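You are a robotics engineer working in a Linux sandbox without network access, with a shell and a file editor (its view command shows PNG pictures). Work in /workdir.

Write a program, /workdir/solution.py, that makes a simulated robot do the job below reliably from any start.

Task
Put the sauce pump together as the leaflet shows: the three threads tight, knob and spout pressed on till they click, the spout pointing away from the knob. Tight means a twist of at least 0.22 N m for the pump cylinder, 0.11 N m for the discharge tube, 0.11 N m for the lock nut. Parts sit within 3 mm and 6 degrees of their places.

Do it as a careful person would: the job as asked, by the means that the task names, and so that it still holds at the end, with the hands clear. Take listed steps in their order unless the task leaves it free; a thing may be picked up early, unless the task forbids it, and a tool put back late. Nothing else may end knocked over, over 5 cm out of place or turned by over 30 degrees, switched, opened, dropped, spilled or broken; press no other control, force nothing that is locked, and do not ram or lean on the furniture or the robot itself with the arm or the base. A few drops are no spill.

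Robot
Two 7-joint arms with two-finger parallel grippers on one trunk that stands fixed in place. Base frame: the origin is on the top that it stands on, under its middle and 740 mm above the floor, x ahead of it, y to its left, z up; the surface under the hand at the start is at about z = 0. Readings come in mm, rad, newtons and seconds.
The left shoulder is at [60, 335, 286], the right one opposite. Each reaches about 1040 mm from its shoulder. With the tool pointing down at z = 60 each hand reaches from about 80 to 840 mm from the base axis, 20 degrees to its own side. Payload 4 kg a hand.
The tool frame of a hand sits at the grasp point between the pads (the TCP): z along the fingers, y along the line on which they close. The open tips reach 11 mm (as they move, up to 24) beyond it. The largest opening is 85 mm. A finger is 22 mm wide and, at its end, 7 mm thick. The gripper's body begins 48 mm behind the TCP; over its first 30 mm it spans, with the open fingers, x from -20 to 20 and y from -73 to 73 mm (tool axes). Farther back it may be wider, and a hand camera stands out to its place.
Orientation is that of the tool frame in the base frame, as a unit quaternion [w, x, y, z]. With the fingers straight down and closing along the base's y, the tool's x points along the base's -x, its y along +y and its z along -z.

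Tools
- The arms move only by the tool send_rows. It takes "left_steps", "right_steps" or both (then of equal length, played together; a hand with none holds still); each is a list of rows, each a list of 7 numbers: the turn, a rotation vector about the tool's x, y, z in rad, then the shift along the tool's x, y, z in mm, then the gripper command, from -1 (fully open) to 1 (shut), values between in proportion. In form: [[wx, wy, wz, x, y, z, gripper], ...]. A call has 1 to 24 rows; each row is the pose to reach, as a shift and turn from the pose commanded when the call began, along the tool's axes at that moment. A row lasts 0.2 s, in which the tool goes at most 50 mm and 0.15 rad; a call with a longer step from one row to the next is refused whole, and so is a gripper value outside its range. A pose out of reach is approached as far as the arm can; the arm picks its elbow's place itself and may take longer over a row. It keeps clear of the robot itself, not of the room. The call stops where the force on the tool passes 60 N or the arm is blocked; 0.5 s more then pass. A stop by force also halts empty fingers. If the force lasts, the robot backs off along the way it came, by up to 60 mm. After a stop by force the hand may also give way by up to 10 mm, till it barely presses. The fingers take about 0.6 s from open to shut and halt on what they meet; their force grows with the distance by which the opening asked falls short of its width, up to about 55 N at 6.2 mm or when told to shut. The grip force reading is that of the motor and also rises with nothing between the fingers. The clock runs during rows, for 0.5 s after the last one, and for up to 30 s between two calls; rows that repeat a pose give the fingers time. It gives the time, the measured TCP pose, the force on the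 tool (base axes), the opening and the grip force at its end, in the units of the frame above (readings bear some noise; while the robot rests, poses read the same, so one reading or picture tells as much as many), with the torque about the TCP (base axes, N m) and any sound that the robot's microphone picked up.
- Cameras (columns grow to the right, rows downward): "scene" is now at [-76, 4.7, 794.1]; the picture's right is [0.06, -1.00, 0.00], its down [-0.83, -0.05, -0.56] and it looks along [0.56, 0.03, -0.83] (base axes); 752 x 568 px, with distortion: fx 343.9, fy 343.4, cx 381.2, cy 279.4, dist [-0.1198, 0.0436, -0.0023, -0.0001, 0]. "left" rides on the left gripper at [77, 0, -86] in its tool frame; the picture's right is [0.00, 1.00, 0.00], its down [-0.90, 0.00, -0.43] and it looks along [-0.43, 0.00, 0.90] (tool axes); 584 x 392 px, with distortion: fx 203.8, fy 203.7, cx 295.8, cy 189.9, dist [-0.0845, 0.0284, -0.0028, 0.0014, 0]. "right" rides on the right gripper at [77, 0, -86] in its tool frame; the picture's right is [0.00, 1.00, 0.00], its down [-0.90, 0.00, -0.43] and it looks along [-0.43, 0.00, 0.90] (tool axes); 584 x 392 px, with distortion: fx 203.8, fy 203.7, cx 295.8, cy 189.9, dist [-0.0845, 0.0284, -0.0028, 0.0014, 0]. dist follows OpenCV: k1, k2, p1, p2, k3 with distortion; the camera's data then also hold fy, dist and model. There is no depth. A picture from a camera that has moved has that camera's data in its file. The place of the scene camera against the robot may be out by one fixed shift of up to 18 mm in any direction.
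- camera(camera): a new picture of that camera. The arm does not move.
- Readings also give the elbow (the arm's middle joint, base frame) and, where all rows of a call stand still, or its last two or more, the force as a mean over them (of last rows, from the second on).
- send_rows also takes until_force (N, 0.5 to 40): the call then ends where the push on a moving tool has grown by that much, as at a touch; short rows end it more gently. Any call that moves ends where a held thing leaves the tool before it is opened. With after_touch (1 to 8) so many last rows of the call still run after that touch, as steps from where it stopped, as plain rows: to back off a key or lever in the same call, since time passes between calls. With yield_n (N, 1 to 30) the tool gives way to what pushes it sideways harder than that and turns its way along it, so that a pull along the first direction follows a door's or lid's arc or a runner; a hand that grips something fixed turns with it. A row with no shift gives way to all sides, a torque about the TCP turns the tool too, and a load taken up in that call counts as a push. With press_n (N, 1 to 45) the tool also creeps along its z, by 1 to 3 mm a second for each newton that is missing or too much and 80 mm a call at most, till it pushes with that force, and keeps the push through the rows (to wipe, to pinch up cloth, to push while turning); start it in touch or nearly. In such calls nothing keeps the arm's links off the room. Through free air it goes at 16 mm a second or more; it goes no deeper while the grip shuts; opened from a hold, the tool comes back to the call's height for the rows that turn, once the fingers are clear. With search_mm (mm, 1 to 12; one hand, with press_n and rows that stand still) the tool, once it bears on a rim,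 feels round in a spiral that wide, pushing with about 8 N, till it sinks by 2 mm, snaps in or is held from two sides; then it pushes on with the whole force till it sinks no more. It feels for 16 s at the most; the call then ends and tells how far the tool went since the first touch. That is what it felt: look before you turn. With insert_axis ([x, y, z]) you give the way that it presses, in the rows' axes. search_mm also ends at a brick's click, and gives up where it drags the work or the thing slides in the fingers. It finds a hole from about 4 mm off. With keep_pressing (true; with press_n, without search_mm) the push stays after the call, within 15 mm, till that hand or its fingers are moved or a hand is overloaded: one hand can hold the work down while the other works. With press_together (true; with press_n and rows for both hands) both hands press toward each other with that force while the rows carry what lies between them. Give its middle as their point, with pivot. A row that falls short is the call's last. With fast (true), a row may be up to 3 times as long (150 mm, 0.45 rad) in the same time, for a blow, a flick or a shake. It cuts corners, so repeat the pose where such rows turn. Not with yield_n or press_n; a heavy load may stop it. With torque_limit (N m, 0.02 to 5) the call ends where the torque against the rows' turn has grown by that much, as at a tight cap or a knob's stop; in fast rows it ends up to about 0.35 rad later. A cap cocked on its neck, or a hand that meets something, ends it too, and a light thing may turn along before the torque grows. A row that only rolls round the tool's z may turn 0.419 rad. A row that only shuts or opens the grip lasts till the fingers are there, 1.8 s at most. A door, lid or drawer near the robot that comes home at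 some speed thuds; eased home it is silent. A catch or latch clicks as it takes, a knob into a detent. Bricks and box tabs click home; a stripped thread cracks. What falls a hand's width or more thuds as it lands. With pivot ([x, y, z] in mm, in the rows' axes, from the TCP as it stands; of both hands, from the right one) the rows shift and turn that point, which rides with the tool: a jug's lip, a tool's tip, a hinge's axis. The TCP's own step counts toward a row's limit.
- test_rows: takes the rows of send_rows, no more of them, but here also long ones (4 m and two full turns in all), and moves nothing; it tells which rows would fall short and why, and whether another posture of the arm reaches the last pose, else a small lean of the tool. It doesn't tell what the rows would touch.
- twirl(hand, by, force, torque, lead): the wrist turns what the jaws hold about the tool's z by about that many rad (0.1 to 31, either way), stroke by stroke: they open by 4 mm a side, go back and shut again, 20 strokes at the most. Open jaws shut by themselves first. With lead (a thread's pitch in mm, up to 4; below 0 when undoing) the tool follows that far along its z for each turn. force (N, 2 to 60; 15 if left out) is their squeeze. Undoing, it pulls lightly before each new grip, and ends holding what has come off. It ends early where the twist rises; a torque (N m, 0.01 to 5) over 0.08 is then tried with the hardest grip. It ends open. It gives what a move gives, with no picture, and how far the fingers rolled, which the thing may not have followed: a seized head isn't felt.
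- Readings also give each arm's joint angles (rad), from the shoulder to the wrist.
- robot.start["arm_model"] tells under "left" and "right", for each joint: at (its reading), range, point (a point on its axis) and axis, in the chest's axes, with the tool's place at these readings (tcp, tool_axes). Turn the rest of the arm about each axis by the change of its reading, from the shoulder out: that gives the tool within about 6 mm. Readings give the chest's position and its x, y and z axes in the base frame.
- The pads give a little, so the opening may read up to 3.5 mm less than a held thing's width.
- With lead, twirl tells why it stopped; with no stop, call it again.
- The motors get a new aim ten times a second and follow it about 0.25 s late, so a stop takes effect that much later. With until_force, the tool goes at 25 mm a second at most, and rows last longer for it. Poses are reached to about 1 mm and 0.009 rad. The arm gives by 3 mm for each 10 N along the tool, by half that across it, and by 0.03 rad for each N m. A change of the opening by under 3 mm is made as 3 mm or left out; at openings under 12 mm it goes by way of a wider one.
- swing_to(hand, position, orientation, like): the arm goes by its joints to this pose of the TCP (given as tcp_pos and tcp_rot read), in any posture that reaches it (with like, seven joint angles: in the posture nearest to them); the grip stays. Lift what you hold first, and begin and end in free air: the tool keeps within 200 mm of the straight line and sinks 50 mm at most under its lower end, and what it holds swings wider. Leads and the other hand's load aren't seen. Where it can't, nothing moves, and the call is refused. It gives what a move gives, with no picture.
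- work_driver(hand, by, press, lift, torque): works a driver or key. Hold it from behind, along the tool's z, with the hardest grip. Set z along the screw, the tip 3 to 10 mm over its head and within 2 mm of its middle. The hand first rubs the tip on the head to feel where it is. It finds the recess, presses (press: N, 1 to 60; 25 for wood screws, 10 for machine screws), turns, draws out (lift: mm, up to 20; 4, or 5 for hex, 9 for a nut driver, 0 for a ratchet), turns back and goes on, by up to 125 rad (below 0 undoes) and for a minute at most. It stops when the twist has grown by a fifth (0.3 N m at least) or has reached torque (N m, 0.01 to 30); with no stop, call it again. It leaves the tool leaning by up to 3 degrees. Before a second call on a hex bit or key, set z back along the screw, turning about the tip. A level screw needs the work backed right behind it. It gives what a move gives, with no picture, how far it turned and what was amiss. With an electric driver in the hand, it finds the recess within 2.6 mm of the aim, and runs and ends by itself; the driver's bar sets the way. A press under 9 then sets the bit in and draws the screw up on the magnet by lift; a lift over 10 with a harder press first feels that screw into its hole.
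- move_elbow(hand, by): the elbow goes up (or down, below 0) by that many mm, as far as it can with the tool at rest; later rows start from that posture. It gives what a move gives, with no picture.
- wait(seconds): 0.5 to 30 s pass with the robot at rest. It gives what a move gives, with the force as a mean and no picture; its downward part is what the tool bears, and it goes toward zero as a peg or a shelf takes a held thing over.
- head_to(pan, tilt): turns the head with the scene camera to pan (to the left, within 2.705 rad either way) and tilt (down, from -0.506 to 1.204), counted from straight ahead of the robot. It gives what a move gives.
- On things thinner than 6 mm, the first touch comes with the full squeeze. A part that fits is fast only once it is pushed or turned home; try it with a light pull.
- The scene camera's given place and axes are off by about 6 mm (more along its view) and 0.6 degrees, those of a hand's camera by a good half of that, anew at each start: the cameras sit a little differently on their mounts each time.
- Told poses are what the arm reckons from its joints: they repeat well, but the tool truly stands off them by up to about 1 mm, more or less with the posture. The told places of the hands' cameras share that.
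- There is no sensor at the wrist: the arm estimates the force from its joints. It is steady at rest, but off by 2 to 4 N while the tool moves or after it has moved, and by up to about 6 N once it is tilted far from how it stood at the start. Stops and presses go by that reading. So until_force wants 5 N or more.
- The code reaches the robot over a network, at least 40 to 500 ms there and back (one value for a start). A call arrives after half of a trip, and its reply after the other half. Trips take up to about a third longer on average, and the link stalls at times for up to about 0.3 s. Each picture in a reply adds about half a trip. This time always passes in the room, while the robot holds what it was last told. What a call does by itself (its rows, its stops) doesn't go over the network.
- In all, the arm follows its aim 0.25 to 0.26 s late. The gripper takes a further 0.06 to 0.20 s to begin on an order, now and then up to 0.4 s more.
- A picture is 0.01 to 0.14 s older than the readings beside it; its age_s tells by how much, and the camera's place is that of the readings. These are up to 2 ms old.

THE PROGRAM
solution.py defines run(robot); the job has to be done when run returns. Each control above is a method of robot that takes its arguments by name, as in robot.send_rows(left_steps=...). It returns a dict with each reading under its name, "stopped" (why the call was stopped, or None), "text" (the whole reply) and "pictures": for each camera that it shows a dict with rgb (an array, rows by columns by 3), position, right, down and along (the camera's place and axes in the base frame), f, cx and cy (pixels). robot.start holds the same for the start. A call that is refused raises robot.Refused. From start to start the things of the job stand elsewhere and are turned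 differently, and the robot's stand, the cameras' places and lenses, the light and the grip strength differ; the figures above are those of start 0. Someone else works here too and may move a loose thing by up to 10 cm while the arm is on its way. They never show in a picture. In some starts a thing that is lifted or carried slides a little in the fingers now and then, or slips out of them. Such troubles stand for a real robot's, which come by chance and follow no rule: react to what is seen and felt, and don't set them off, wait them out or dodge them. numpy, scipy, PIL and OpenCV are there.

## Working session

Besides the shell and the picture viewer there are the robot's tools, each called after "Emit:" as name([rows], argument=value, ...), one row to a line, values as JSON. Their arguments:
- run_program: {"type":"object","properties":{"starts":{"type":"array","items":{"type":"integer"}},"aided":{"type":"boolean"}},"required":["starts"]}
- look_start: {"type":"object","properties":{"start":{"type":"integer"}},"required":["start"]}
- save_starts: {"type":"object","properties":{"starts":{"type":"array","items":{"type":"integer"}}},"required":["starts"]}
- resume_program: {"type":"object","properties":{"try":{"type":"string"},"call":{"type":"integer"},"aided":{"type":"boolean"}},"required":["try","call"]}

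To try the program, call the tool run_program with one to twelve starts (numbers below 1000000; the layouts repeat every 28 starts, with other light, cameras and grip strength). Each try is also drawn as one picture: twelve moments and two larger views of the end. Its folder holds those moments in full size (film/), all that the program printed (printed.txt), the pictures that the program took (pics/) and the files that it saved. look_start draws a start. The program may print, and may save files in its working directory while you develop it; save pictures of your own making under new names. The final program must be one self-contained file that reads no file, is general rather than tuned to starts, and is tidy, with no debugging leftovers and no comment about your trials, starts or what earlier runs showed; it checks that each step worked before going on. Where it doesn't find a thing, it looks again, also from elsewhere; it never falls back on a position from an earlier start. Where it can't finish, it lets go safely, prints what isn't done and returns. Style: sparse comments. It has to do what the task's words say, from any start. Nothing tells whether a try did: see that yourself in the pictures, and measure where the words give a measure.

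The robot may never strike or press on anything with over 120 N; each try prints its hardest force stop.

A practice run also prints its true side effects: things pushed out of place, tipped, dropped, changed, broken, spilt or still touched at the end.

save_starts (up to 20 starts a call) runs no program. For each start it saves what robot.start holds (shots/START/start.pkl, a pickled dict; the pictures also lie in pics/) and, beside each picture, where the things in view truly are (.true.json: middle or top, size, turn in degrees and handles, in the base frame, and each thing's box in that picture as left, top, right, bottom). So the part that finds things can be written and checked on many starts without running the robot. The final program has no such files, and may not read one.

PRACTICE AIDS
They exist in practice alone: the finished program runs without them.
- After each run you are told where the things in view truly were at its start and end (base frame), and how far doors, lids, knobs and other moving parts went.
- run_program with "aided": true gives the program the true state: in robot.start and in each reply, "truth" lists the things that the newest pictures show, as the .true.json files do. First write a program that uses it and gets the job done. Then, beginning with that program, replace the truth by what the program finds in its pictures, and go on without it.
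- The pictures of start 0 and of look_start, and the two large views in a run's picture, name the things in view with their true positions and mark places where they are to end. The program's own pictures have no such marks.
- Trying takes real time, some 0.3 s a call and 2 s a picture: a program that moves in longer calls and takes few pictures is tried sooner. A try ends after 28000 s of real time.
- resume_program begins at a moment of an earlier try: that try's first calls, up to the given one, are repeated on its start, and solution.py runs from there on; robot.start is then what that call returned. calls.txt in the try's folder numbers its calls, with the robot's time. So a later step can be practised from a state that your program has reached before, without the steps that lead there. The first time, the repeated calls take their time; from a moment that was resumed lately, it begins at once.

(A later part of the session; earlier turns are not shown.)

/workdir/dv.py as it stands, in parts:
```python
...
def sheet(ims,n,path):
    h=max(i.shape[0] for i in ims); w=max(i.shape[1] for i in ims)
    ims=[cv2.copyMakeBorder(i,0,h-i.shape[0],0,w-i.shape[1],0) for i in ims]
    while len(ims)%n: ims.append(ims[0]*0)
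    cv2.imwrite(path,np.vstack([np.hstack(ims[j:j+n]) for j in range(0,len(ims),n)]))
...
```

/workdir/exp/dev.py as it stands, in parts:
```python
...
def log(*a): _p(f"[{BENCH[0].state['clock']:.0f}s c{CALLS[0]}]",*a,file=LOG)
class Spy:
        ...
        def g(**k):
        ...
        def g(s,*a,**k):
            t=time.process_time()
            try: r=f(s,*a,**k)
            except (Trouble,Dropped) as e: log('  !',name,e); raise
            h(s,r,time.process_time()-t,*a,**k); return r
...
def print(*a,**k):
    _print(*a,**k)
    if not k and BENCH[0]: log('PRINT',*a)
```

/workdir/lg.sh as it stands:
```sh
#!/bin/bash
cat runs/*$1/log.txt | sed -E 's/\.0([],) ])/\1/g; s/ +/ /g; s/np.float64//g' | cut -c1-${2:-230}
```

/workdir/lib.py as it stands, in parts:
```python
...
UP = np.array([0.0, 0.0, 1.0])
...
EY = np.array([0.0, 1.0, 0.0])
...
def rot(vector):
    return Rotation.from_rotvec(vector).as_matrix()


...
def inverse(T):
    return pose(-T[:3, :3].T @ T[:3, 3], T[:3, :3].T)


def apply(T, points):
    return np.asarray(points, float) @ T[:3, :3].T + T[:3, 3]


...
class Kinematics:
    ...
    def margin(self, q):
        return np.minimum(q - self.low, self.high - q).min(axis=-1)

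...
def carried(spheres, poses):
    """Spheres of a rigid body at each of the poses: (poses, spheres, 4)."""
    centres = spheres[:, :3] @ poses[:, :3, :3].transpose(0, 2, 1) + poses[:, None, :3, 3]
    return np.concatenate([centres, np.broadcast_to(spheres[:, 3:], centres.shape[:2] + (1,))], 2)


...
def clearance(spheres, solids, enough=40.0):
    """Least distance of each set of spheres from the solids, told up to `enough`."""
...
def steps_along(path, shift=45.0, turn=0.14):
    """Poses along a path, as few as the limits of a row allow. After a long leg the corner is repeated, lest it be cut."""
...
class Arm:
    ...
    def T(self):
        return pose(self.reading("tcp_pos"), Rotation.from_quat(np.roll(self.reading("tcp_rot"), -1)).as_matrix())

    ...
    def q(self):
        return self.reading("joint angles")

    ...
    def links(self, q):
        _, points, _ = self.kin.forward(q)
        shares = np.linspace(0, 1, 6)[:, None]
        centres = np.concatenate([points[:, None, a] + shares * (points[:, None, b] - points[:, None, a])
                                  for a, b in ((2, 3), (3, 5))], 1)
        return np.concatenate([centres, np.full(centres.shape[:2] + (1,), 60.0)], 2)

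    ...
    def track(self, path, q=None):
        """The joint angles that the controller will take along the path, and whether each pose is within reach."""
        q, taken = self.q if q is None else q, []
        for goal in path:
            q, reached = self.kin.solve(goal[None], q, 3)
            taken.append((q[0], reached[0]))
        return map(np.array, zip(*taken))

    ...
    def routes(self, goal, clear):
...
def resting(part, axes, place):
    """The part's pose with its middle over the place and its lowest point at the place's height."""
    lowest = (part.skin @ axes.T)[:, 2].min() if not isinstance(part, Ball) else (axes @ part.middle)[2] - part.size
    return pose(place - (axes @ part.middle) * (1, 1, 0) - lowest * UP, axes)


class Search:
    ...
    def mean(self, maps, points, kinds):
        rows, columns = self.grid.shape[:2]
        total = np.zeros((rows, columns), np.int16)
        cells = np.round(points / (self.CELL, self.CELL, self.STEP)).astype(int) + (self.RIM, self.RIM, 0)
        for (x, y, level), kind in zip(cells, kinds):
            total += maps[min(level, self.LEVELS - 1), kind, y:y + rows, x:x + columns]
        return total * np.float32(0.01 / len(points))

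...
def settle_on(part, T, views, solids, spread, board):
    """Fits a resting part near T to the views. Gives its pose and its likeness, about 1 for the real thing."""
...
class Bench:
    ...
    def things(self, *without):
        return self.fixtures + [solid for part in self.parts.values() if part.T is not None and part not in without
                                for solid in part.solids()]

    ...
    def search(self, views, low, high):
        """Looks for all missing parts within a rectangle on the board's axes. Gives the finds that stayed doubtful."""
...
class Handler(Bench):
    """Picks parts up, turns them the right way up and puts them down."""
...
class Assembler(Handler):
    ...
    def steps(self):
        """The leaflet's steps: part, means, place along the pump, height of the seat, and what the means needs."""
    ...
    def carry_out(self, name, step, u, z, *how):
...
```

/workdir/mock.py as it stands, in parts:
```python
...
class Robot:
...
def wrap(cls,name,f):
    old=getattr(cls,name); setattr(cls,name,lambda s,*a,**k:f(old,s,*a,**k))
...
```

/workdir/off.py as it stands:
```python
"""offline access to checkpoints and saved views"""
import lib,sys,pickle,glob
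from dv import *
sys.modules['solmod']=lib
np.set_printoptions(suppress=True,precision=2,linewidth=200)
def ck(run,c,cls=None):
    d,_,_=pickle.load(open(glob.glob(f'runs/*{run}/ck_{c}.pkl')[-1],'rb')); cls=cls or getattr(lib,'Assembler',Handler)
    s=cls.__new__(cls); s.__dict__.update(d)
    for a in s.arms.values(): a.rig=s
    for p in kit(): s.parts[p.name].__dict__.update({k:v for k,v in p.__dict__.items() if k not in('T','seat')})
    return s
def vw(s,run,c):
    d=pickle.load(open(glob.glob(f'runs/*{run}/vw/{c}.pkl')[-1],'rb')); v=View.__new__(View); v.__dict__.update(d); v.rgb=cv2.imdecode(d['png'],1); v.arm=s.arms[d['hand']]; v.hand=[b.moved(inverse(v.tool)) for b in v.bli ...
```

```bash
cd /workdir && cat > t_n.py <<'EOF'
from off import *
run='049_start26'; s=ck(run,297)
ims=[cv2.resize(vw(s,run,c).rgb[...,::-1],None,fx=1.25,fy=1.25) for c in (310,318)]
sheet(ims,2,'v/a.png')
for c in (302,310,318): v=vw(s,run,c); print(c,apply(inverse(s.board),v.tool[:3,3]),(inverse(s.board)@v.tool)[:3,2])
EOF
python3 t_n.py; grep -h -E "plan discharge tube.* to " runs/04[789]*/log.txt | sed -E 's/.*s (left|right) to/\1/; s/ +/ /g' | cut -c1-75 | sort | awk '{print}' | head -50; sed -n 1,58p src/c_collide.py
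```

```text
302 [212.27 117.62  79.  ] [-0.31  0.01 -0.95]
310 [-138.11   70.98  111.15] [ 0.37 -0.89 -0.27]
318 [-131.64   54.7   160.71] [ 0. -0. -1.]
left [-108. 54. 16.] t0.0 w 23.4 pitch 45 tool tilt 37 -> 45 from [224.8 81
left [-132. -18. 12.] t0.0 w 11.4 pitch 60 tool tilt 23 -> 60 from [ 92.3 -
left [-132. -18. 12.] t0.0 w 23.4 pitch 60 tool tilt 22 -> 60 from [ -30.8 
left [-132. -18. 12.] t0.0 w 23.4 pitch 75 tool tilt 18 -> 75 from [-124.1 
left [-132. -18. 16.] t0.0 w 23.4 pitch 60 tool tilt 34 -> 60 from [363.5 2
left [-132. -18. 16.] t0.0 w 23.4 pitch 90 tool tilt 3 -> 90 from [-123.9 2
left [-132. 54. 16.] t0.0 w 23.4 pitch 75 tool tilt 8 -> 75 from [-85.8 82.
left [-132. 6. 12.] t0.0 w 23.4 pitch 45 tool tilt 38 -> 45 from [272.4 79.
left [-144. 6. 16.] t0.0 w 23.4 pitch 45 tool tilt 34 -> 45 from [276.5 131
left [-144. 6. 16.] t0.0 w 23.4 pitch 45 tool tilt 38 -> 45 from [272.5 79.
left [-144. 6. 16.] t0.0 w 23.4 pitch 45 tool tilt 44 -> 45 from [309.9 126
left [-144. 6. 16.] t0.0 w 23.4 pitch 60 tool tilt 33 -> 60 from [335. 179.
right [ 24. -150. 12.] t0.0 w 15.0 pitch 75 tool tilt 7 -> 75 from [-96.7 9
right [ 24. -150. 16.] t0.0 w 15.0 pitch 75 tool tilt 8 -> 75 from [-96.7 9
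right [-108. 54. 12.] t0.0 w 23.4 pitch 60 tool tilt 22 -> 60 from [224.8 8
right [-132. -18. 12.] t0.0 w 11.4 pitch 60 tool tilt 22 -> 60 from [90.5 9
right [-132. -18. 12.] t0.0 w 23.4 pitch 45 tool tilt 38 -> 45 from [264.4 
right [-132. -18. 12.] t0.0 w 23.4 pitch 60 tool tilt 23 -> 60 from [90.7 9
right [-132. 42. 12.] t0.0 w 23.4 pitch 75 tool tilt 17 -> 75 from [206.9 -
right [-132. 42. 16.] t0.0 w 11.4 pitch 60 tool tilt 32 -> 60 from [129.6 6
right [-132. 42. 16.] t0.0 w 23.4 pitch 60 tool tilt 35 -> 60 from [206.6 6
right [-132. 42. 16.] t0.0 w 23.4 pitch 75 tool tilt 18 -> 75 from [206.9 -
right [-132. 54. 16.] t0.0 w 15.0 pitch 75 tool tilt 18 -> 75 from [198. 11
right [-132. 6. 12.] t0.0 w 23.4 pitch 90 tool tilt 2 -> 90 from [273.7 21.
right [-144. 18. 16.] t0.0 w 23.4 pitch 90 tool tilt 2 -> 90 from [273.4 21
right [-144. 18. 16.] t0.0 w 23.4 pitch 90 tool tilt 2 -> 90 from [273.7 20
right [-144. 54. 12.] t0.0 w 11.4 pitch 75 tool tilt 18 -> 75 from [-47.8 -
right [-144. 54. 16.] t0.0 w 11.4 pitch 90 tool tilt 1 -> 90 from [-66.2 -2
right [192. -30. 12.] t0.0 w 23.4 pitch 60 tool tilt 24 -> 60 from [105.2 6
right [84. 54. 12.] t0.0 w 23.4 pitch 75 tool tilt 18 -> 75 from [ 17.8 -77
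right [96. 54. 16.] t0.0 w 23.4 pitch 75 tool tilt 18 -> 75 from [ 17.6 -77
PALM = -48.0
CAMERA_AT = np.array([77.0, 0.0, -86.0])
CAMERA_AXES = axes_from([-0.4314, 0, 0.9022], EY)


def finger_reach(opening):
    """How far the finger tips stand beyond the TCP."""
    return 24.3 - 0.92 * (57.15 - np.sqrt(57.15**2 - (opening / 2 - 4.9) ** 2))


def lattice(xs, ys, zs, radius):
    return np.array([(x, y, z, radius) for x in xs for y in ys for z in zs], float)


def chain(a, b, radius, spacing=0.8):
    count = int(np.ceil(norm(np.subtract(b, a)) / (spacing * radius))) + 1
    return np.column_stack([np.linspace(a, b, count), np.full(count, radius)])


HAND_BODY = np.vstack([
    lattice((-10, 0, 10), (-24, -12, 0, 12, 24), (-58, -72, -88), 11),
    chain((0, 0, -120), (0, 0, -250), 41, 0.5), lattice((0,), (0,), (-275, -310), 56),
    lattice((-46,), (-9, 9), (-92, -110), 14), lattice((-28, 28), (-14, 14), (-108,), 13),
    lattice((78, 86), (-5, 5), (-97,), 17), chain((45, 0, -116), (68, 0, -104), 14),
    lattice((45, 68), (-34, -12, 12, 34), (-154,), 17)])


def hand_spheres(opening):
    """The hand as spheres (x, y, z, radius) in the tool frame."""
    tip, y = finger_reach(opening), opening / 2
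    knuckle = (62 + 0.04 * opening, -70 - 0.15 * opening)
    finger = np.vstack([
        lattice((-11, 0, 11), (y, y + 7), (tip,), 0),
        lattice((-7.5, 0, 7.5), (y + 3.5,), tip - np.arange(3.5, 36, 6), 3.5),
        lattice((-7, 0, 7), (y + 8,), tip - np.arange(13, 36, 7), 4),
        *[chain((x, y + 8, tip - 44), (x, 13, -78), 8, 1.2) for x in (-12, 0, 12)],
        *[chain((x, y + 21, tip - 43), (x, knuckle[0] - 6, knuckle[1]), 9, 1.2) for x in (-8, 8)],
        *[chain((x, knuckle[0] - 6, knuckle[1]), (x, 34, -88), 9, 1.2) for x in (-6, 6)]])
    return np.vstack([finger, finger * (1, -1, 1, 1), HAND_BODY])


def carried(spheres, poses):
    """Spheres of a rigid body at each of the poses: (poses, spheres, 4)."""
    centres = spheres[:, :3] @ poses[:, :3, :3].transpose(0, 2, 1) + poses[:, None, :3, 3]
    return np.concatenate([centres, np.broadcast_to(spheres[:, 3:], centres.shape[:2] + (1,))], 2)


class Solid:
    """A box (three half sizes) or an upright cylinder (radius and half height) round the origin of T."""

    def __init__(self, T, half, margin=0.0):
        self.T, self.half, self.margin = T, np.array(half, float), margin

    def distance(self, points):
        p = np.abs((points - self.T[:3, 3]) @ self.T[:3, :3])
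        if len(self.half) == 2:
            p = np.stack([np.hypot(p[..., 0], p[..., 1]), p[..., 2]], -1)
        p = p - self.half
```

View /workdir/v/a.png

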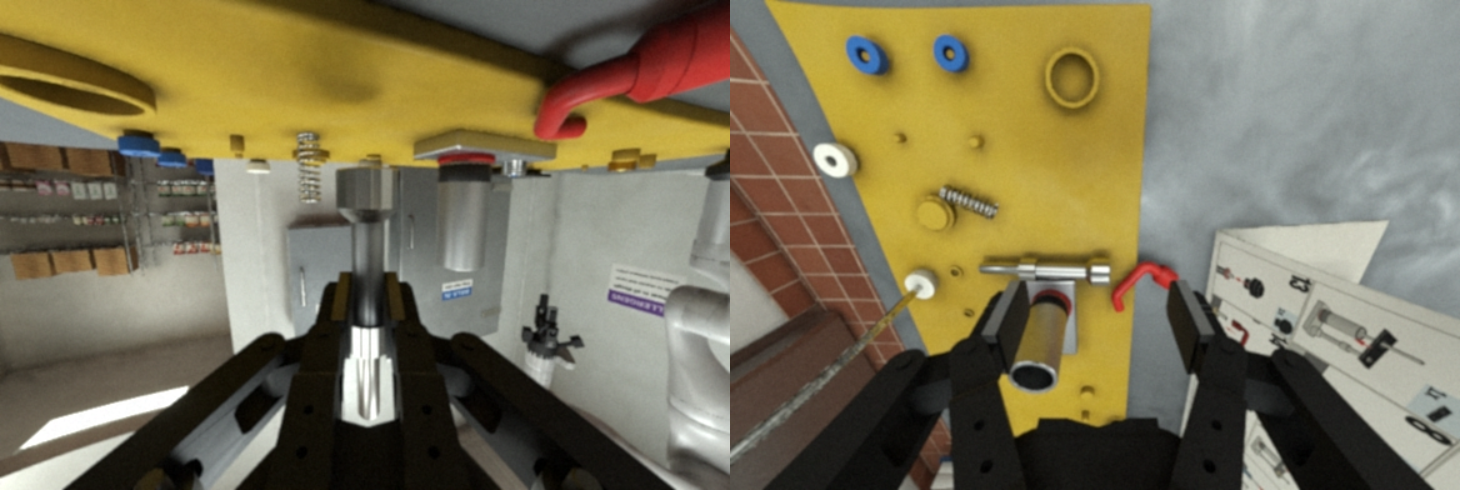

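```bash
cd /workdir && cat > t_26.py <<'EOF'
import os,sys
import mock; from lib import *; from builtins import print
import off
np.set_printoptions(suppress=True,precision=2,linewidth=200)
def tv(old,a,goal,solids,onward=(),insist=True):
    q0=a.q
    try:
        old(a,goal,solids,onward,insist); print(a.name,'->',goal[:3,3],'q',a.q)
    except Trouble as e:
        if not insist: raise
        print('FAIL',mock.CUR,a.name,'at',a.T[:3,3],q0,a.q,'goal',goal[:3,3],goal[:3,2],goal[:3,0],'\nlim',a.kin.low,a.kin.high)
        body=a.body(); print('ends',clearance(carried(body,np.array([a.T,goal])),solids),'links',clearance(a.links(a.q[None]),solids))
        for way in list(a.routes(goal,lambda w:True))[:7]:
            path=np.array(steps_along(way,12.,.07)); q,ok=a.track(steps_along(way+list(onward),30.,.12))
            print('   ',len(way),'clr',clearance(carried(body,path),solids)[:8],ok[-1],ok.mean().round(2),'margin %.2f'%a.kin.margin(q).min(),np.minimum(q-a.kin.low,a.kin.high-q).min(0).argmin(),'links %.0f'%clearance(a.links(q),solids).min(),'q5 %.2f'%np.abs(q[:,5]).min())
        os._exit(0)
mock.wrap(Arm,'travel',tv)
s=off.ck('049_start26',297); s.robot=mock.Robot(s)
for a in s.arms.values(): a.robot=s.robot
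n=[0]
def pd(old,s,arm,T):
    p=arm.part; old(s,arm,T)
    if not n[0]:
        n[0]=1
        def ex(s,part,views):
            Handler.examine=mock.examine
            V=[off.vw(s,'049_start26',c) for c in (323,325)]
            part.T=max((settle_on(part,resting(part,s.board[:3,:3]@rot(UP*t)@rot(EY*1.6),apply(s.board,(-69,-2,12))),V,s.things(part),3.,s.board) for t in (1.57,-1.57)),key=lambda f:f[1])[0]
            sp=s.parts['spring']; sp.T=resting(sp,s.board[:3,:3]@rot(UP*1.3)@rot(EY*1.57),apply(s.board,(-160,-56,12)))
            return False
        Handler.examine=ex
mock.wrap(Handler,'put_down',pd)
mock.CUR[0]='discharge tube'; name,*st=s.steps()[4]; s.carry_out(name,*st); print(mock.PL,mock.OUT)
EOF
export OMP_NUM_THREADS=1 OPENBLAS_NUM_THREADS=1; timeout 300 python3 t_26.py
```

```text
right -> [278.35 -10.26  78.22] q [ 0.9   0.7  -0.31  1.78  0.43  1.01 -2.88]
right -> [271.09 -13.74  78.22] q [ 0.93  0.64 -0.4   1.94  0.67  0.89 -2.6 ]
right -> [272.13 -14.86  73.46] q [ 0.93  0.65 -0.39  1.95  0.68  0.87 -2.61]
right -> [ 551.56 -229.32  110.04] q [-1.05  1.38 -0.96  1.91 -0.75  0.5  -0.65]
right -> [ 558.67 -212.15  159.99] q [ 0.66  0.69  0.74  1.51 -0.5   1.13 -0.6 ]
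right -> [ 558.67 -212.15  159.99] q [ 0.44  0.62  0.34  1.5  -0.23  1.05  0.74]
right -> [ 420. -520.  380.] q [ 0.42  0.49  1.51  1.4  -0.49  1.69 -2.12]
left -> [ 473.8  -142.84   82.72] q [ 1.1   0.89 -0.    1.4   0.75  0.84 -1.79]
left -> [ 496.16 -185.43   82.72] q [ 1.11  1.26  0.04  0.53  0.48  1.54 -1.94]
left -> [ 498.02 -183.58   78.47] q [ 1.1   1.26  0.04  0.54  0.48  1.52 -1.94]
left -> [ 567.15 -203.07  167.21] q [ 0.12  1.08 -0.73  1.35 -0.74  0.48 -1.33]
left -> [300. 450. 350.] q [ 0.17 -0.14  0.55  1.83  0.07  1.43 -2.78]
right -> [ 567.15 -220.64  159.99] q [ 0.51  0.66  0.51  1.48 -0.34  1.09  0.07]
right -> [ 567.15 -220.64  159.99] q [ 0.72  0.76  0.91  1.49 -0.62  1.2  -1.28]
right -> [ 567.15 -220.64  154.99] q [ 0.71  0.76  0.9   1.5  -0.63  1.18 -1.28]
right -> [456.98 -62.23 153.99] q [ 0.89  0.58  0.46  1.64 -0.29  0.99  0.03]
right -> [470.16 -33.12 153.99] q [ 1.12  0.72  0.86  1.55 -0.58  1.14 -1.35]
right -> [464.84 -75.44 205.06] q [ 0.52  0.49 -0.06  1.55  0.03  1.1   0.42]
right -> [456.95 -41.   205.06] q [ 0.83  0.52  0.32  1.51 -0.17  1.13 -1.04]
['r93>0p75', 'r0>Fp0', 'l92>0p60', 'r0>Fp0'] []
```

```bash
cd /workdir && python3 - <<'EOF'
s=open('t_26.py').read()
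s=s.replace("            return False\n","""            g=part.grasps; part.grasps=lambda m:[w for w in g(m) if m or (w[1]==11.4 and abs(w[0][2,2])<0.01)]
            e=Arm.effort; Arm.effort=lambda a,G,S:e(a,G,S)+(np.inf if a.name=='left' else 0)
            print('real',V[0].tool[:3,3],V[0].tool[:3,0],V[1].tool[:3,3],V[1].tool[:3,0])
            return False
""")
open('t_26.py','w').write(s)
EOF
export OMP_NUM_THREADS=1 OPENBLAS_NUM_THREADS=1; timeout 300 python3 t_26.py; ./lg.sh 049_start26 200 | grep -E "c33[1-9]\]|c34" | head -5; sed -n '326,343p' runs/049_start26/calls.txt | tr '\n' ';'
```

```text
right -> [278.35 -10.26  78.22] q [ 0.9   0.7  -0.31  1.78  0.43  1.01 -2.88]
right -> [271.09 -13.74  78.22] q [ 0.93  0.64 -0.4   1.94  0.67  0.89 -2.6 ]
right -> [272.13 -14.86  73.46] q [ 0.93  0.65 -0.39  1.95  0.68  0.87 -2.61]
right -> [ 551.56 -229.32  110.04] q [-1.05  1.38 -0.96  1.91 -0.75  0.5  -0.65]
right -> [ 558.67 -212.15  159.99] q [ 0.66  0.69  0.74  1.51 -0.5   1.13 -0.6 ]
right -> [ 558.67 -212.15  159.99] q [ 0.44  0.62  0.34  1.5  -0.23  1.05  0.74]
real [ 584.09 -159.38   91.03] [-0.69  0.72  0.03] [584.82 -92.8   90.29] [-0.72 -0.69  0.03]
right -> [ 605.6  -141.91   87.81] q [0.4  1.16 0.02 0.68 0.11 1.68 1.96]
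right -> [ 539.95 -179.78   87.81] q [ 0.19  0.84  0.15  1.4  -0.46  1.19  0.95]
right -> [ 538.7  -178.33   83.19] q [ 0.19  0.84  0.14  1.41 -0.46  1.18  0.95]
right -> [ 559.38 -239.39  157.06] q [-0.41  1.12  0.1   1.87 -1.53  1.67 -0.15]
right -> [ 567.15 -220.64  159.99] q [ 0.52  0.66  0.53  1.48 -0.36  1.09 -0.31]
right -> [ 567.15 -220.64  159.99] q [ 0.28  0.62  0.13  1.47 -0.08  1.05  1.04]
right -> [ 567.15 -220.64  154.99] q [ 0.28  0.63  0.12  1.48 -0.09  1.04  1.04]
right -> [455.54 -53.56 153.99] q [ 0.83  0.57  0.34  1.62 -0.22  0.98 -0.45]
right -> [477.41 -76.86 153.99] q [ 0.5   0.57 -0.07  1.59  0.04  0.98  0.96]
right -> [456.94 -67.53 205.06] q [ 0.79  0.49  0.32  1.57 -0.16  1.11  0.12]
right -> [464.85 -33.09 205.06] q [ 1.05  0.6   0.7   1.48 -0.4   1.2  -1.3 ]
['r93>0p75', 'r0>Fp0', 'r92>0p90', 'r0>Fp0'] []
[569s c331] taken discharge tube width 12.3/11.4 now 12.3 grip 25.1
[573s c332] PRINT discharge tube: the right arm found no way to [ 560. -237. 156.]
[600s c333] PRINT discharge tube: the right arm found no way to [ 599. -189. 74.]
[630s c334] PRINT discharge tube: the right arm found no way to [ 599. -189. 74.]
[661s c335] PRINT discharge tube: the right arm found no way to [ 599. -189. 74.]
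326 561.9 s send_rows;327 564.4 s send_rows;328 565.3 s send_rows;329 566.2 s send_rows;330 567.5 s send_rows;331 569.0 s send_rows;332 572.9 s move_elbow;333 600.0 s move_elbow;334 630.5 s move_elbow;335 660.9 s move_elbow;336 689.4 s move_elbow;337 717.2 s move_elbow;338 748.2 s move_elbow;339 778.5 s move_elbow;340 804.7 s send_rows;341 808.9 s move_elbow;342 834.4 s send_rows;343 835.9 s send_rows;
```

```bash
cd /workdir && cat > t_p.py <<'EOF'
import glob,re,ast,numpy as np
for f in sorted(glob.glob('runs/04[89]*/log.txt')):
    L=open(f).read().replace('np.float64','').splitlines(); out=[]
    def show(l):
        m=re.search(r"\[\('.*\)\]",l)
        if not m: return '-'
        T={t[0]:t for t in ast.literal_eval(m[0])}
        if 'ge plate' not in T or 'ump body' not in T: return '-'
        p,b=T['ge plate'],T['ump body']; a=np.radians(b[2]-135); d=np.array(p[1][:2])-b[1][:2]
        return '%+.0f (%.1f %.1f)'%(p[2]-b[2],d@[np.cos(a),np.sin(a)],d@[-np.sin(a),np.cos(a)])
    for i,l in enumerate(L):
        if re.search('checkpoint (bridge|lock nut|guide|spout)',l): out.append(l.split()[-1]+' '+show(L[i-1]))
        if 'tighten' in l and 'lock nut' in l: out.append('t '+show(l))
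        if 'inspect bridge' in l: out.append('seen '+re.sub(r' +',' ',l.split(' d ')[1].split('] [')[0]))
    if out: print(f[5:-8],' | '.join(out))
EOF
python3 t_p.py;  ./lg.sh 049_start14 200 | awk '/checkpoint lock nut/{f=1} f{print} /checkpoint guide/{exit}' | cut -c1-150 | grep -E "probe|mouth|pump|held|inspect" | sed -n '1,9p;38,60p'
```

```text
048_start12 seen [ 1. -0.9 0.3] rot [-0.3 0.1 0.4 | plate +1 (1.4 0.0) | t +0 (0.7 0.7) | nut +0 (0.7 0.7) | bush +0 (0.7 0.7) | spout +0 (0.0 0.0)
048_start13 seen [ 0.3 -1.4 0.5] rot [ 0.1 -0.6 -0.2 | plate +1 (1.4 -1.4) | t +0 (1.4 0.0) | nut -1 (1.4 0.0) | bush -1 (1.4 0.0)
048_start14 seen [-0.6 0. -0.3] rot [-0.1 -0.5 1.4 | plate +1 (-1.4 -0.1) | t +0 (-0.7 0.6) | t -1 (-0.1 1.4) | nut -2 (-0.1 1.4) | bush -1 (-0.1 1.4)
048_start15 seen [ 0. -0.4 0.1] rot [-0.6 -0.9 -0.  | plate +0 (-0.5 -0.8) | t -1 (0.3 -1.5) | nut -1 (0.3 -1.5) | bush -1 (0.3 -1.5)
048_start16 seen [-0.4 -0.6 0. ] rot [ 0.1 -0.7 0.3 | plate +0 (-0.7 -0.7)
048_start17 seen [ 0.3 0.1 -0. ] rot [-0.1 -0.7 1.  | plate +0 (-0.7 0.7) | t -1 (0.7 0.7) | nut -2 (0.7 0.7) | bush -2 (0.7 0.7)
048_start18 seen [-0. -1.3 -0.1] rot [ 0.1 -0.8 0.3 | plate +1 (0.0 -1.4) | t +0 (0.7 -0.7) | nut +0 (0.7 -0.7) | bush +0 (0.0 -1.4)
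048_start19 seen [ 0.1 -1.3 0.4] rot [ 0.7 -0.6 -0.4 | plate +0 (-1.3 -1.5) | t +0 (-0.6 -0.7) | nut +0 (-0.6 -0.7) | bush +0 (-0.6 -0.7) | spout +0 (-0.6 -0.7)
048_start20 seen [ 0.6 -0.3 1.1] rot [ 0. -0.4 -1.1 | plate +0 (0.7 0.8)
048_start21 seen [-0.1 -2.3 -0. ] rot [-0.1 -0.7 0.6 | plate +2 (0.8 -2.1) | t +2 (0.0 -1.4) | nut +2 (0.0 -1.4) | bush +2 (0.0 -1.4) | spout +2 (0.0 -1.4)
048_start22 seen [-0.6 -0.5 0.6] rot [ 0.1 -0.5 0.1 | plate +0 (0.0 0.0) | t -1 (-0.7 -0.7) | nut -1 (0.0 0.0) | bush -1 (0.0 0.0) | spout -1 (-0.7 -0.7)
048_start23 seen [-0.1 -1.3 -0.3] rot [-0. -0.8 -2.  | plate -1 (-0.7 -0.7) | t -3 (-0.7 0.7) | nut -3 (-0.7 0.7) | bush -3 (-0.7 0.7) | spout -2 (0.0 0.0)
049_start13 seen [ 0.3 -1.3 0.4] rot [-0.1 -0.6 0.1 | plate +0 (0.7 -0.7) | t -1 (1.4 0.0) | nut -1 (1.4 0.0) | bush -1 (0.7 -0.7) | spout -1 (1.4 0.0)
049_start14 seen [ 0.5 0.4 -0.2] rot [-0.5 -0.8 -2.7 | plate -2 (0.7 0.7) | t -3 (0.7 2.1) | t -4 (0.5 3.5) | nut -4 (0.5 3.5) | bush -4 (1.4 2.9) | spout -3 (0.6 2.1)
049_start15 seen [-0.3 -0.7 0.1] rot [-0.4 -0.9 0.3 | plate +0 (-0.8 0.6) | t -1 (0.6 0.9) | nut -1 (0.6 0.9) | bush -1 (0.6 0.9) | spout -1 (0.0 0.0)
049_start16 seen [-0.4 -1.4 0.1] rot [ 0. -0.1 0.5 | plate +1 (-0.6 -2.2) | t -19 (1.5 12.1) | nut -18 (1.5 12.1) | bush -8 (1.4 6.2) | spout -7 (0.4 4.5)
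049_start17 seen [-0.5 -1.2 0.4] rot [-0.3 -0.5 0.  | plate +0 (0.7 -0.6) | t -2 (-0.8 0.6) | nut -2 (-0.8 0.6) | bush -2 (-0.8 0.6) | spout +1 (-0.6 -0.8)
049_start18 seen [-0.1 -0.4 -0.1] rot [-0.2 -1.1 0.2 | plate +0 (-0.7 -0.7) | t +1 (0.7 -0.7) | t -2 (0.7 0.7) | nut -2 (0.7 0.7) | bush -2 (0.7 0.7) | spout -2 (0.0 0.0)
049_start20 seen [ 0.2 -1.1 1.3] rot [ 0. -0.4 -0.4 | plate +2 (0.7 -0.7) | t +0 (1.4 0.2) | nut +0 (1.4 0.2) | bush +0 (1.4 0.2) | spout +0 (0.7 0.8)
049_start25 seen [1.7 0.2 0. ] rot [-1. -0.7 1.2 | plate +0 (0.7 0.7) | t +0 (0.7 -0.7) | t -2 (-0.1 1.5) | nut -2 (-0.1 1.5) | bush -2 (-0.1 1.5) | spout -2 (0.7 0.7)
049_start27 seen [-0.4 -1.2 -0.4] rot [-0.5 -0.9 0.7 | plate +2 (0.1 -1.5) | t +1 (0.1 -1.4) | t +0 (0.8 -0.6) | nut +0 (0.8 -0.6) | bush -1 (0.8 -0.6) | spout +0 (0.1 -1.4)
049_start8 seen [ 0.1 -1.1 0.3] rot [ 0.3 -0.6 -0.2 | plate +0 (0.7 -0.8) | t +0 (1.4 0.1) | nut -1 (1.4 0.1) | bush +0 (1.4 0.1) | spout +0 (0.8 -0.6)
[1340s c893] pump 0.4s sup 0.63 moved 3 [-4. -2.6] -8.4 [93, 94]
[1340s c893] held guide bush 0.56 d [ 0.18 -0.33 0.1 ] [ 0. -0.4 -0. ] end [-4.5 -0.33 30.64] th 95
[1340s c893] mouth off (tool) [0. 0. 0.] [96]
[1349s c901] probe guide bush sunk -0.3/88.5 end [-24.5 -1. 218.7] F [1. 2. 1.] ERR -0.2 6.4 tilt 0 z [218, 234] tgtilt 0
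[1356s c909] probe guide bush sunk 0.0/88.5 end [-23.5 -0.5 218.5] F [3. 1. 2.] ERR 0.6 5.8 tilt 0 z [218, 234] tgtilt 0
[1362s c915] probe guide bush sunk 0.0/88.5 end [-25.6 -0.5 218.5] F [1. 1. 2.] ERR -1.6 6.2 tilt 0 z [218, 233] tgtilt 0
[1370s c923] probe guide bush sunk 0.2/88.5 end [-24.2 -0. 218.3] F [1. 1. 1.] ERR -0.2 6.4 tilt 1 z [218, 234] tgtilt 0
[1377s c931] probe guide bush sunk 0.3/88.5 end [-24.2 -1.5 218.2] F [1. 2. 1.] ERR -0 5 tilt 0 z [218, 233] tgtilt 0
[1386s c937] pump 0.4s sup 0.62 moved 0.3 [-4. -2.9] -7.7 [97, 98]
[1573s c1125] probe guide bush sunk 0.5/88.5 end [-25.7 1. 218.1] F [1. 1. 1.] ERR -1.2 8.4 tilt 1 z [218, 234] tgtilt 0
[1580s c1132] probe guide bush sunk 0.8/88.5 end [-19. -0.7 217.8] F [0. 0. 2.] ERR 6.2 6.6 tilt 1 z [218, 234] tgtilt 0
[1585s c1136] probe guide bush sunk 0.8/88.5 end [-29.4 -0.4 217.8] F [0. 1. 0.] ERR -5.2 6.4 tilt 2 z [218, 234] tgtilt 0
[1591s c1140] held guide bush 0.58 d [-0.09 0.05 -0.03] [ 0. -0.3 0. ] end [-4.88 -0.21 30.75] th 105
[1679s c1174] pump 2.0s sup 0.43 moved 2.2 [-4.4 -4.8] -6.3 [110, 111]
[1679s c1174] held guide bush 0.58 d [-0.22 -0.02 0.13] [-0. 0.1 0. ] end [ 4.25 -0.01 30.86] th 112
[1679s c1174] mouth off (tool) [0. 0. 0.] [113]
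[1690s c1182] probe guide bush sunk 0.3/88.5 end [-24.4 -0.4 218.2] F [-0. 1. 4.] ERR 2.3 -2.8 tilt 1 z [218, 234] tgtilt 0
[1698s c1190] probe guide bush sunk 0.0/88.5 end [-25.6 0.7 218.6] F [1. 0. 1.] ERR 3.2 -1.7 tilt 1 z [218, 234] tgtilt 0
[1705s c1198] probe guide bush sunk 0.2/88.5 end [-23.5 -1. 218.3] F [1. 0. 1.] ERR 1.2 -1.9 tilt 1 z [218, 234] tgtilt 0
[1712s c1206] probe guide bush sunk 0.5/88.5 end [-24.9 -1.6 218. ] F [ 0. 1. -0.] ERR 1.1 -0.9 tilt 1 z [218, 233] tgtilt 0
[1720s c1214] probe guide bush sunk 0.1/88.5 end [-24.2 0.5 218.3] F [2. 0. 2.] ERR 2.4 -3.8 tilt 2 z [218, 234] tgtilt 0
[1750s c1224] pump 1.8s sup 0.44 moved 0.2 [-4.6 -4.7] -6.9 [114, 115]
[1750s c1224] held guide bush 0.58 d [-0.07 -0.01 0.12] [-0. 1.2 0. ] end [ 4.19 -0.02 30.64] th 116
[1750s c1224] mouth off (tool) [0. 0. 0.] [117]
[1760s c1232] probe guide bush sunk 0.3/88.5 end [-24.4 0.4 218.2] F [ 1. -1. 2.] ERR 2.2 -1.8 tilt 0 z [218, 233] tgtilt 0
[1768s c1240] probe guide bush sunk 0.4/88.5 end [-25.1 0.6 218.2] F [ 1. -1. 1.] ERR 3.3 -2.6 tilt 0 z [218, 234] tgtilt 0
[1776s c1248] probe guide bush sunk 0.3/88.5 end [-23.6 -1.1 218.2] F [0. 0. 2.] ERR 1.3 -2.9 tilt 1 z [218, 234] tgtilt 0
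[1783s c1256] probe guide bush sunk 0.5/88.5 end [-25.3 -1. 218. ] F [3. 1. 2.] ERR 2.1 -0.8 tilt 1 z [218, 234] tgtilt 0
[1791s c1264] probe guide bush sunk 0.3/88.5 end [-24.1 1.3 218.2] F [1. 0. 2.] ERR 3.5 -3.6 tilt 1 z [218, 234] tgtilt 0
[1799s c1272] probe guide bush sunk 0.5/88.5 end [-26. 2.1 218.1] F [1. 0. 2.] ERR 5.4 -3.4 tilt 1 z [218, 234] tgtilt 0
[1806s c1280] probe guide bush sunk 0.3/88.5 end [-22.3 -1.5 218.3] F [2. 0. 2.] ERR -0.6 -3.1 tilt 1 z [218, 234] tgtilt 0
[1814s c1288] probe guide bush sunk 0.3/88.5 end [-26.1 -0.5 218.3] F [1. 1. 3.] ERR 3.2 -1.6 tilt 1 z [218, 233] tgtilt 0
```

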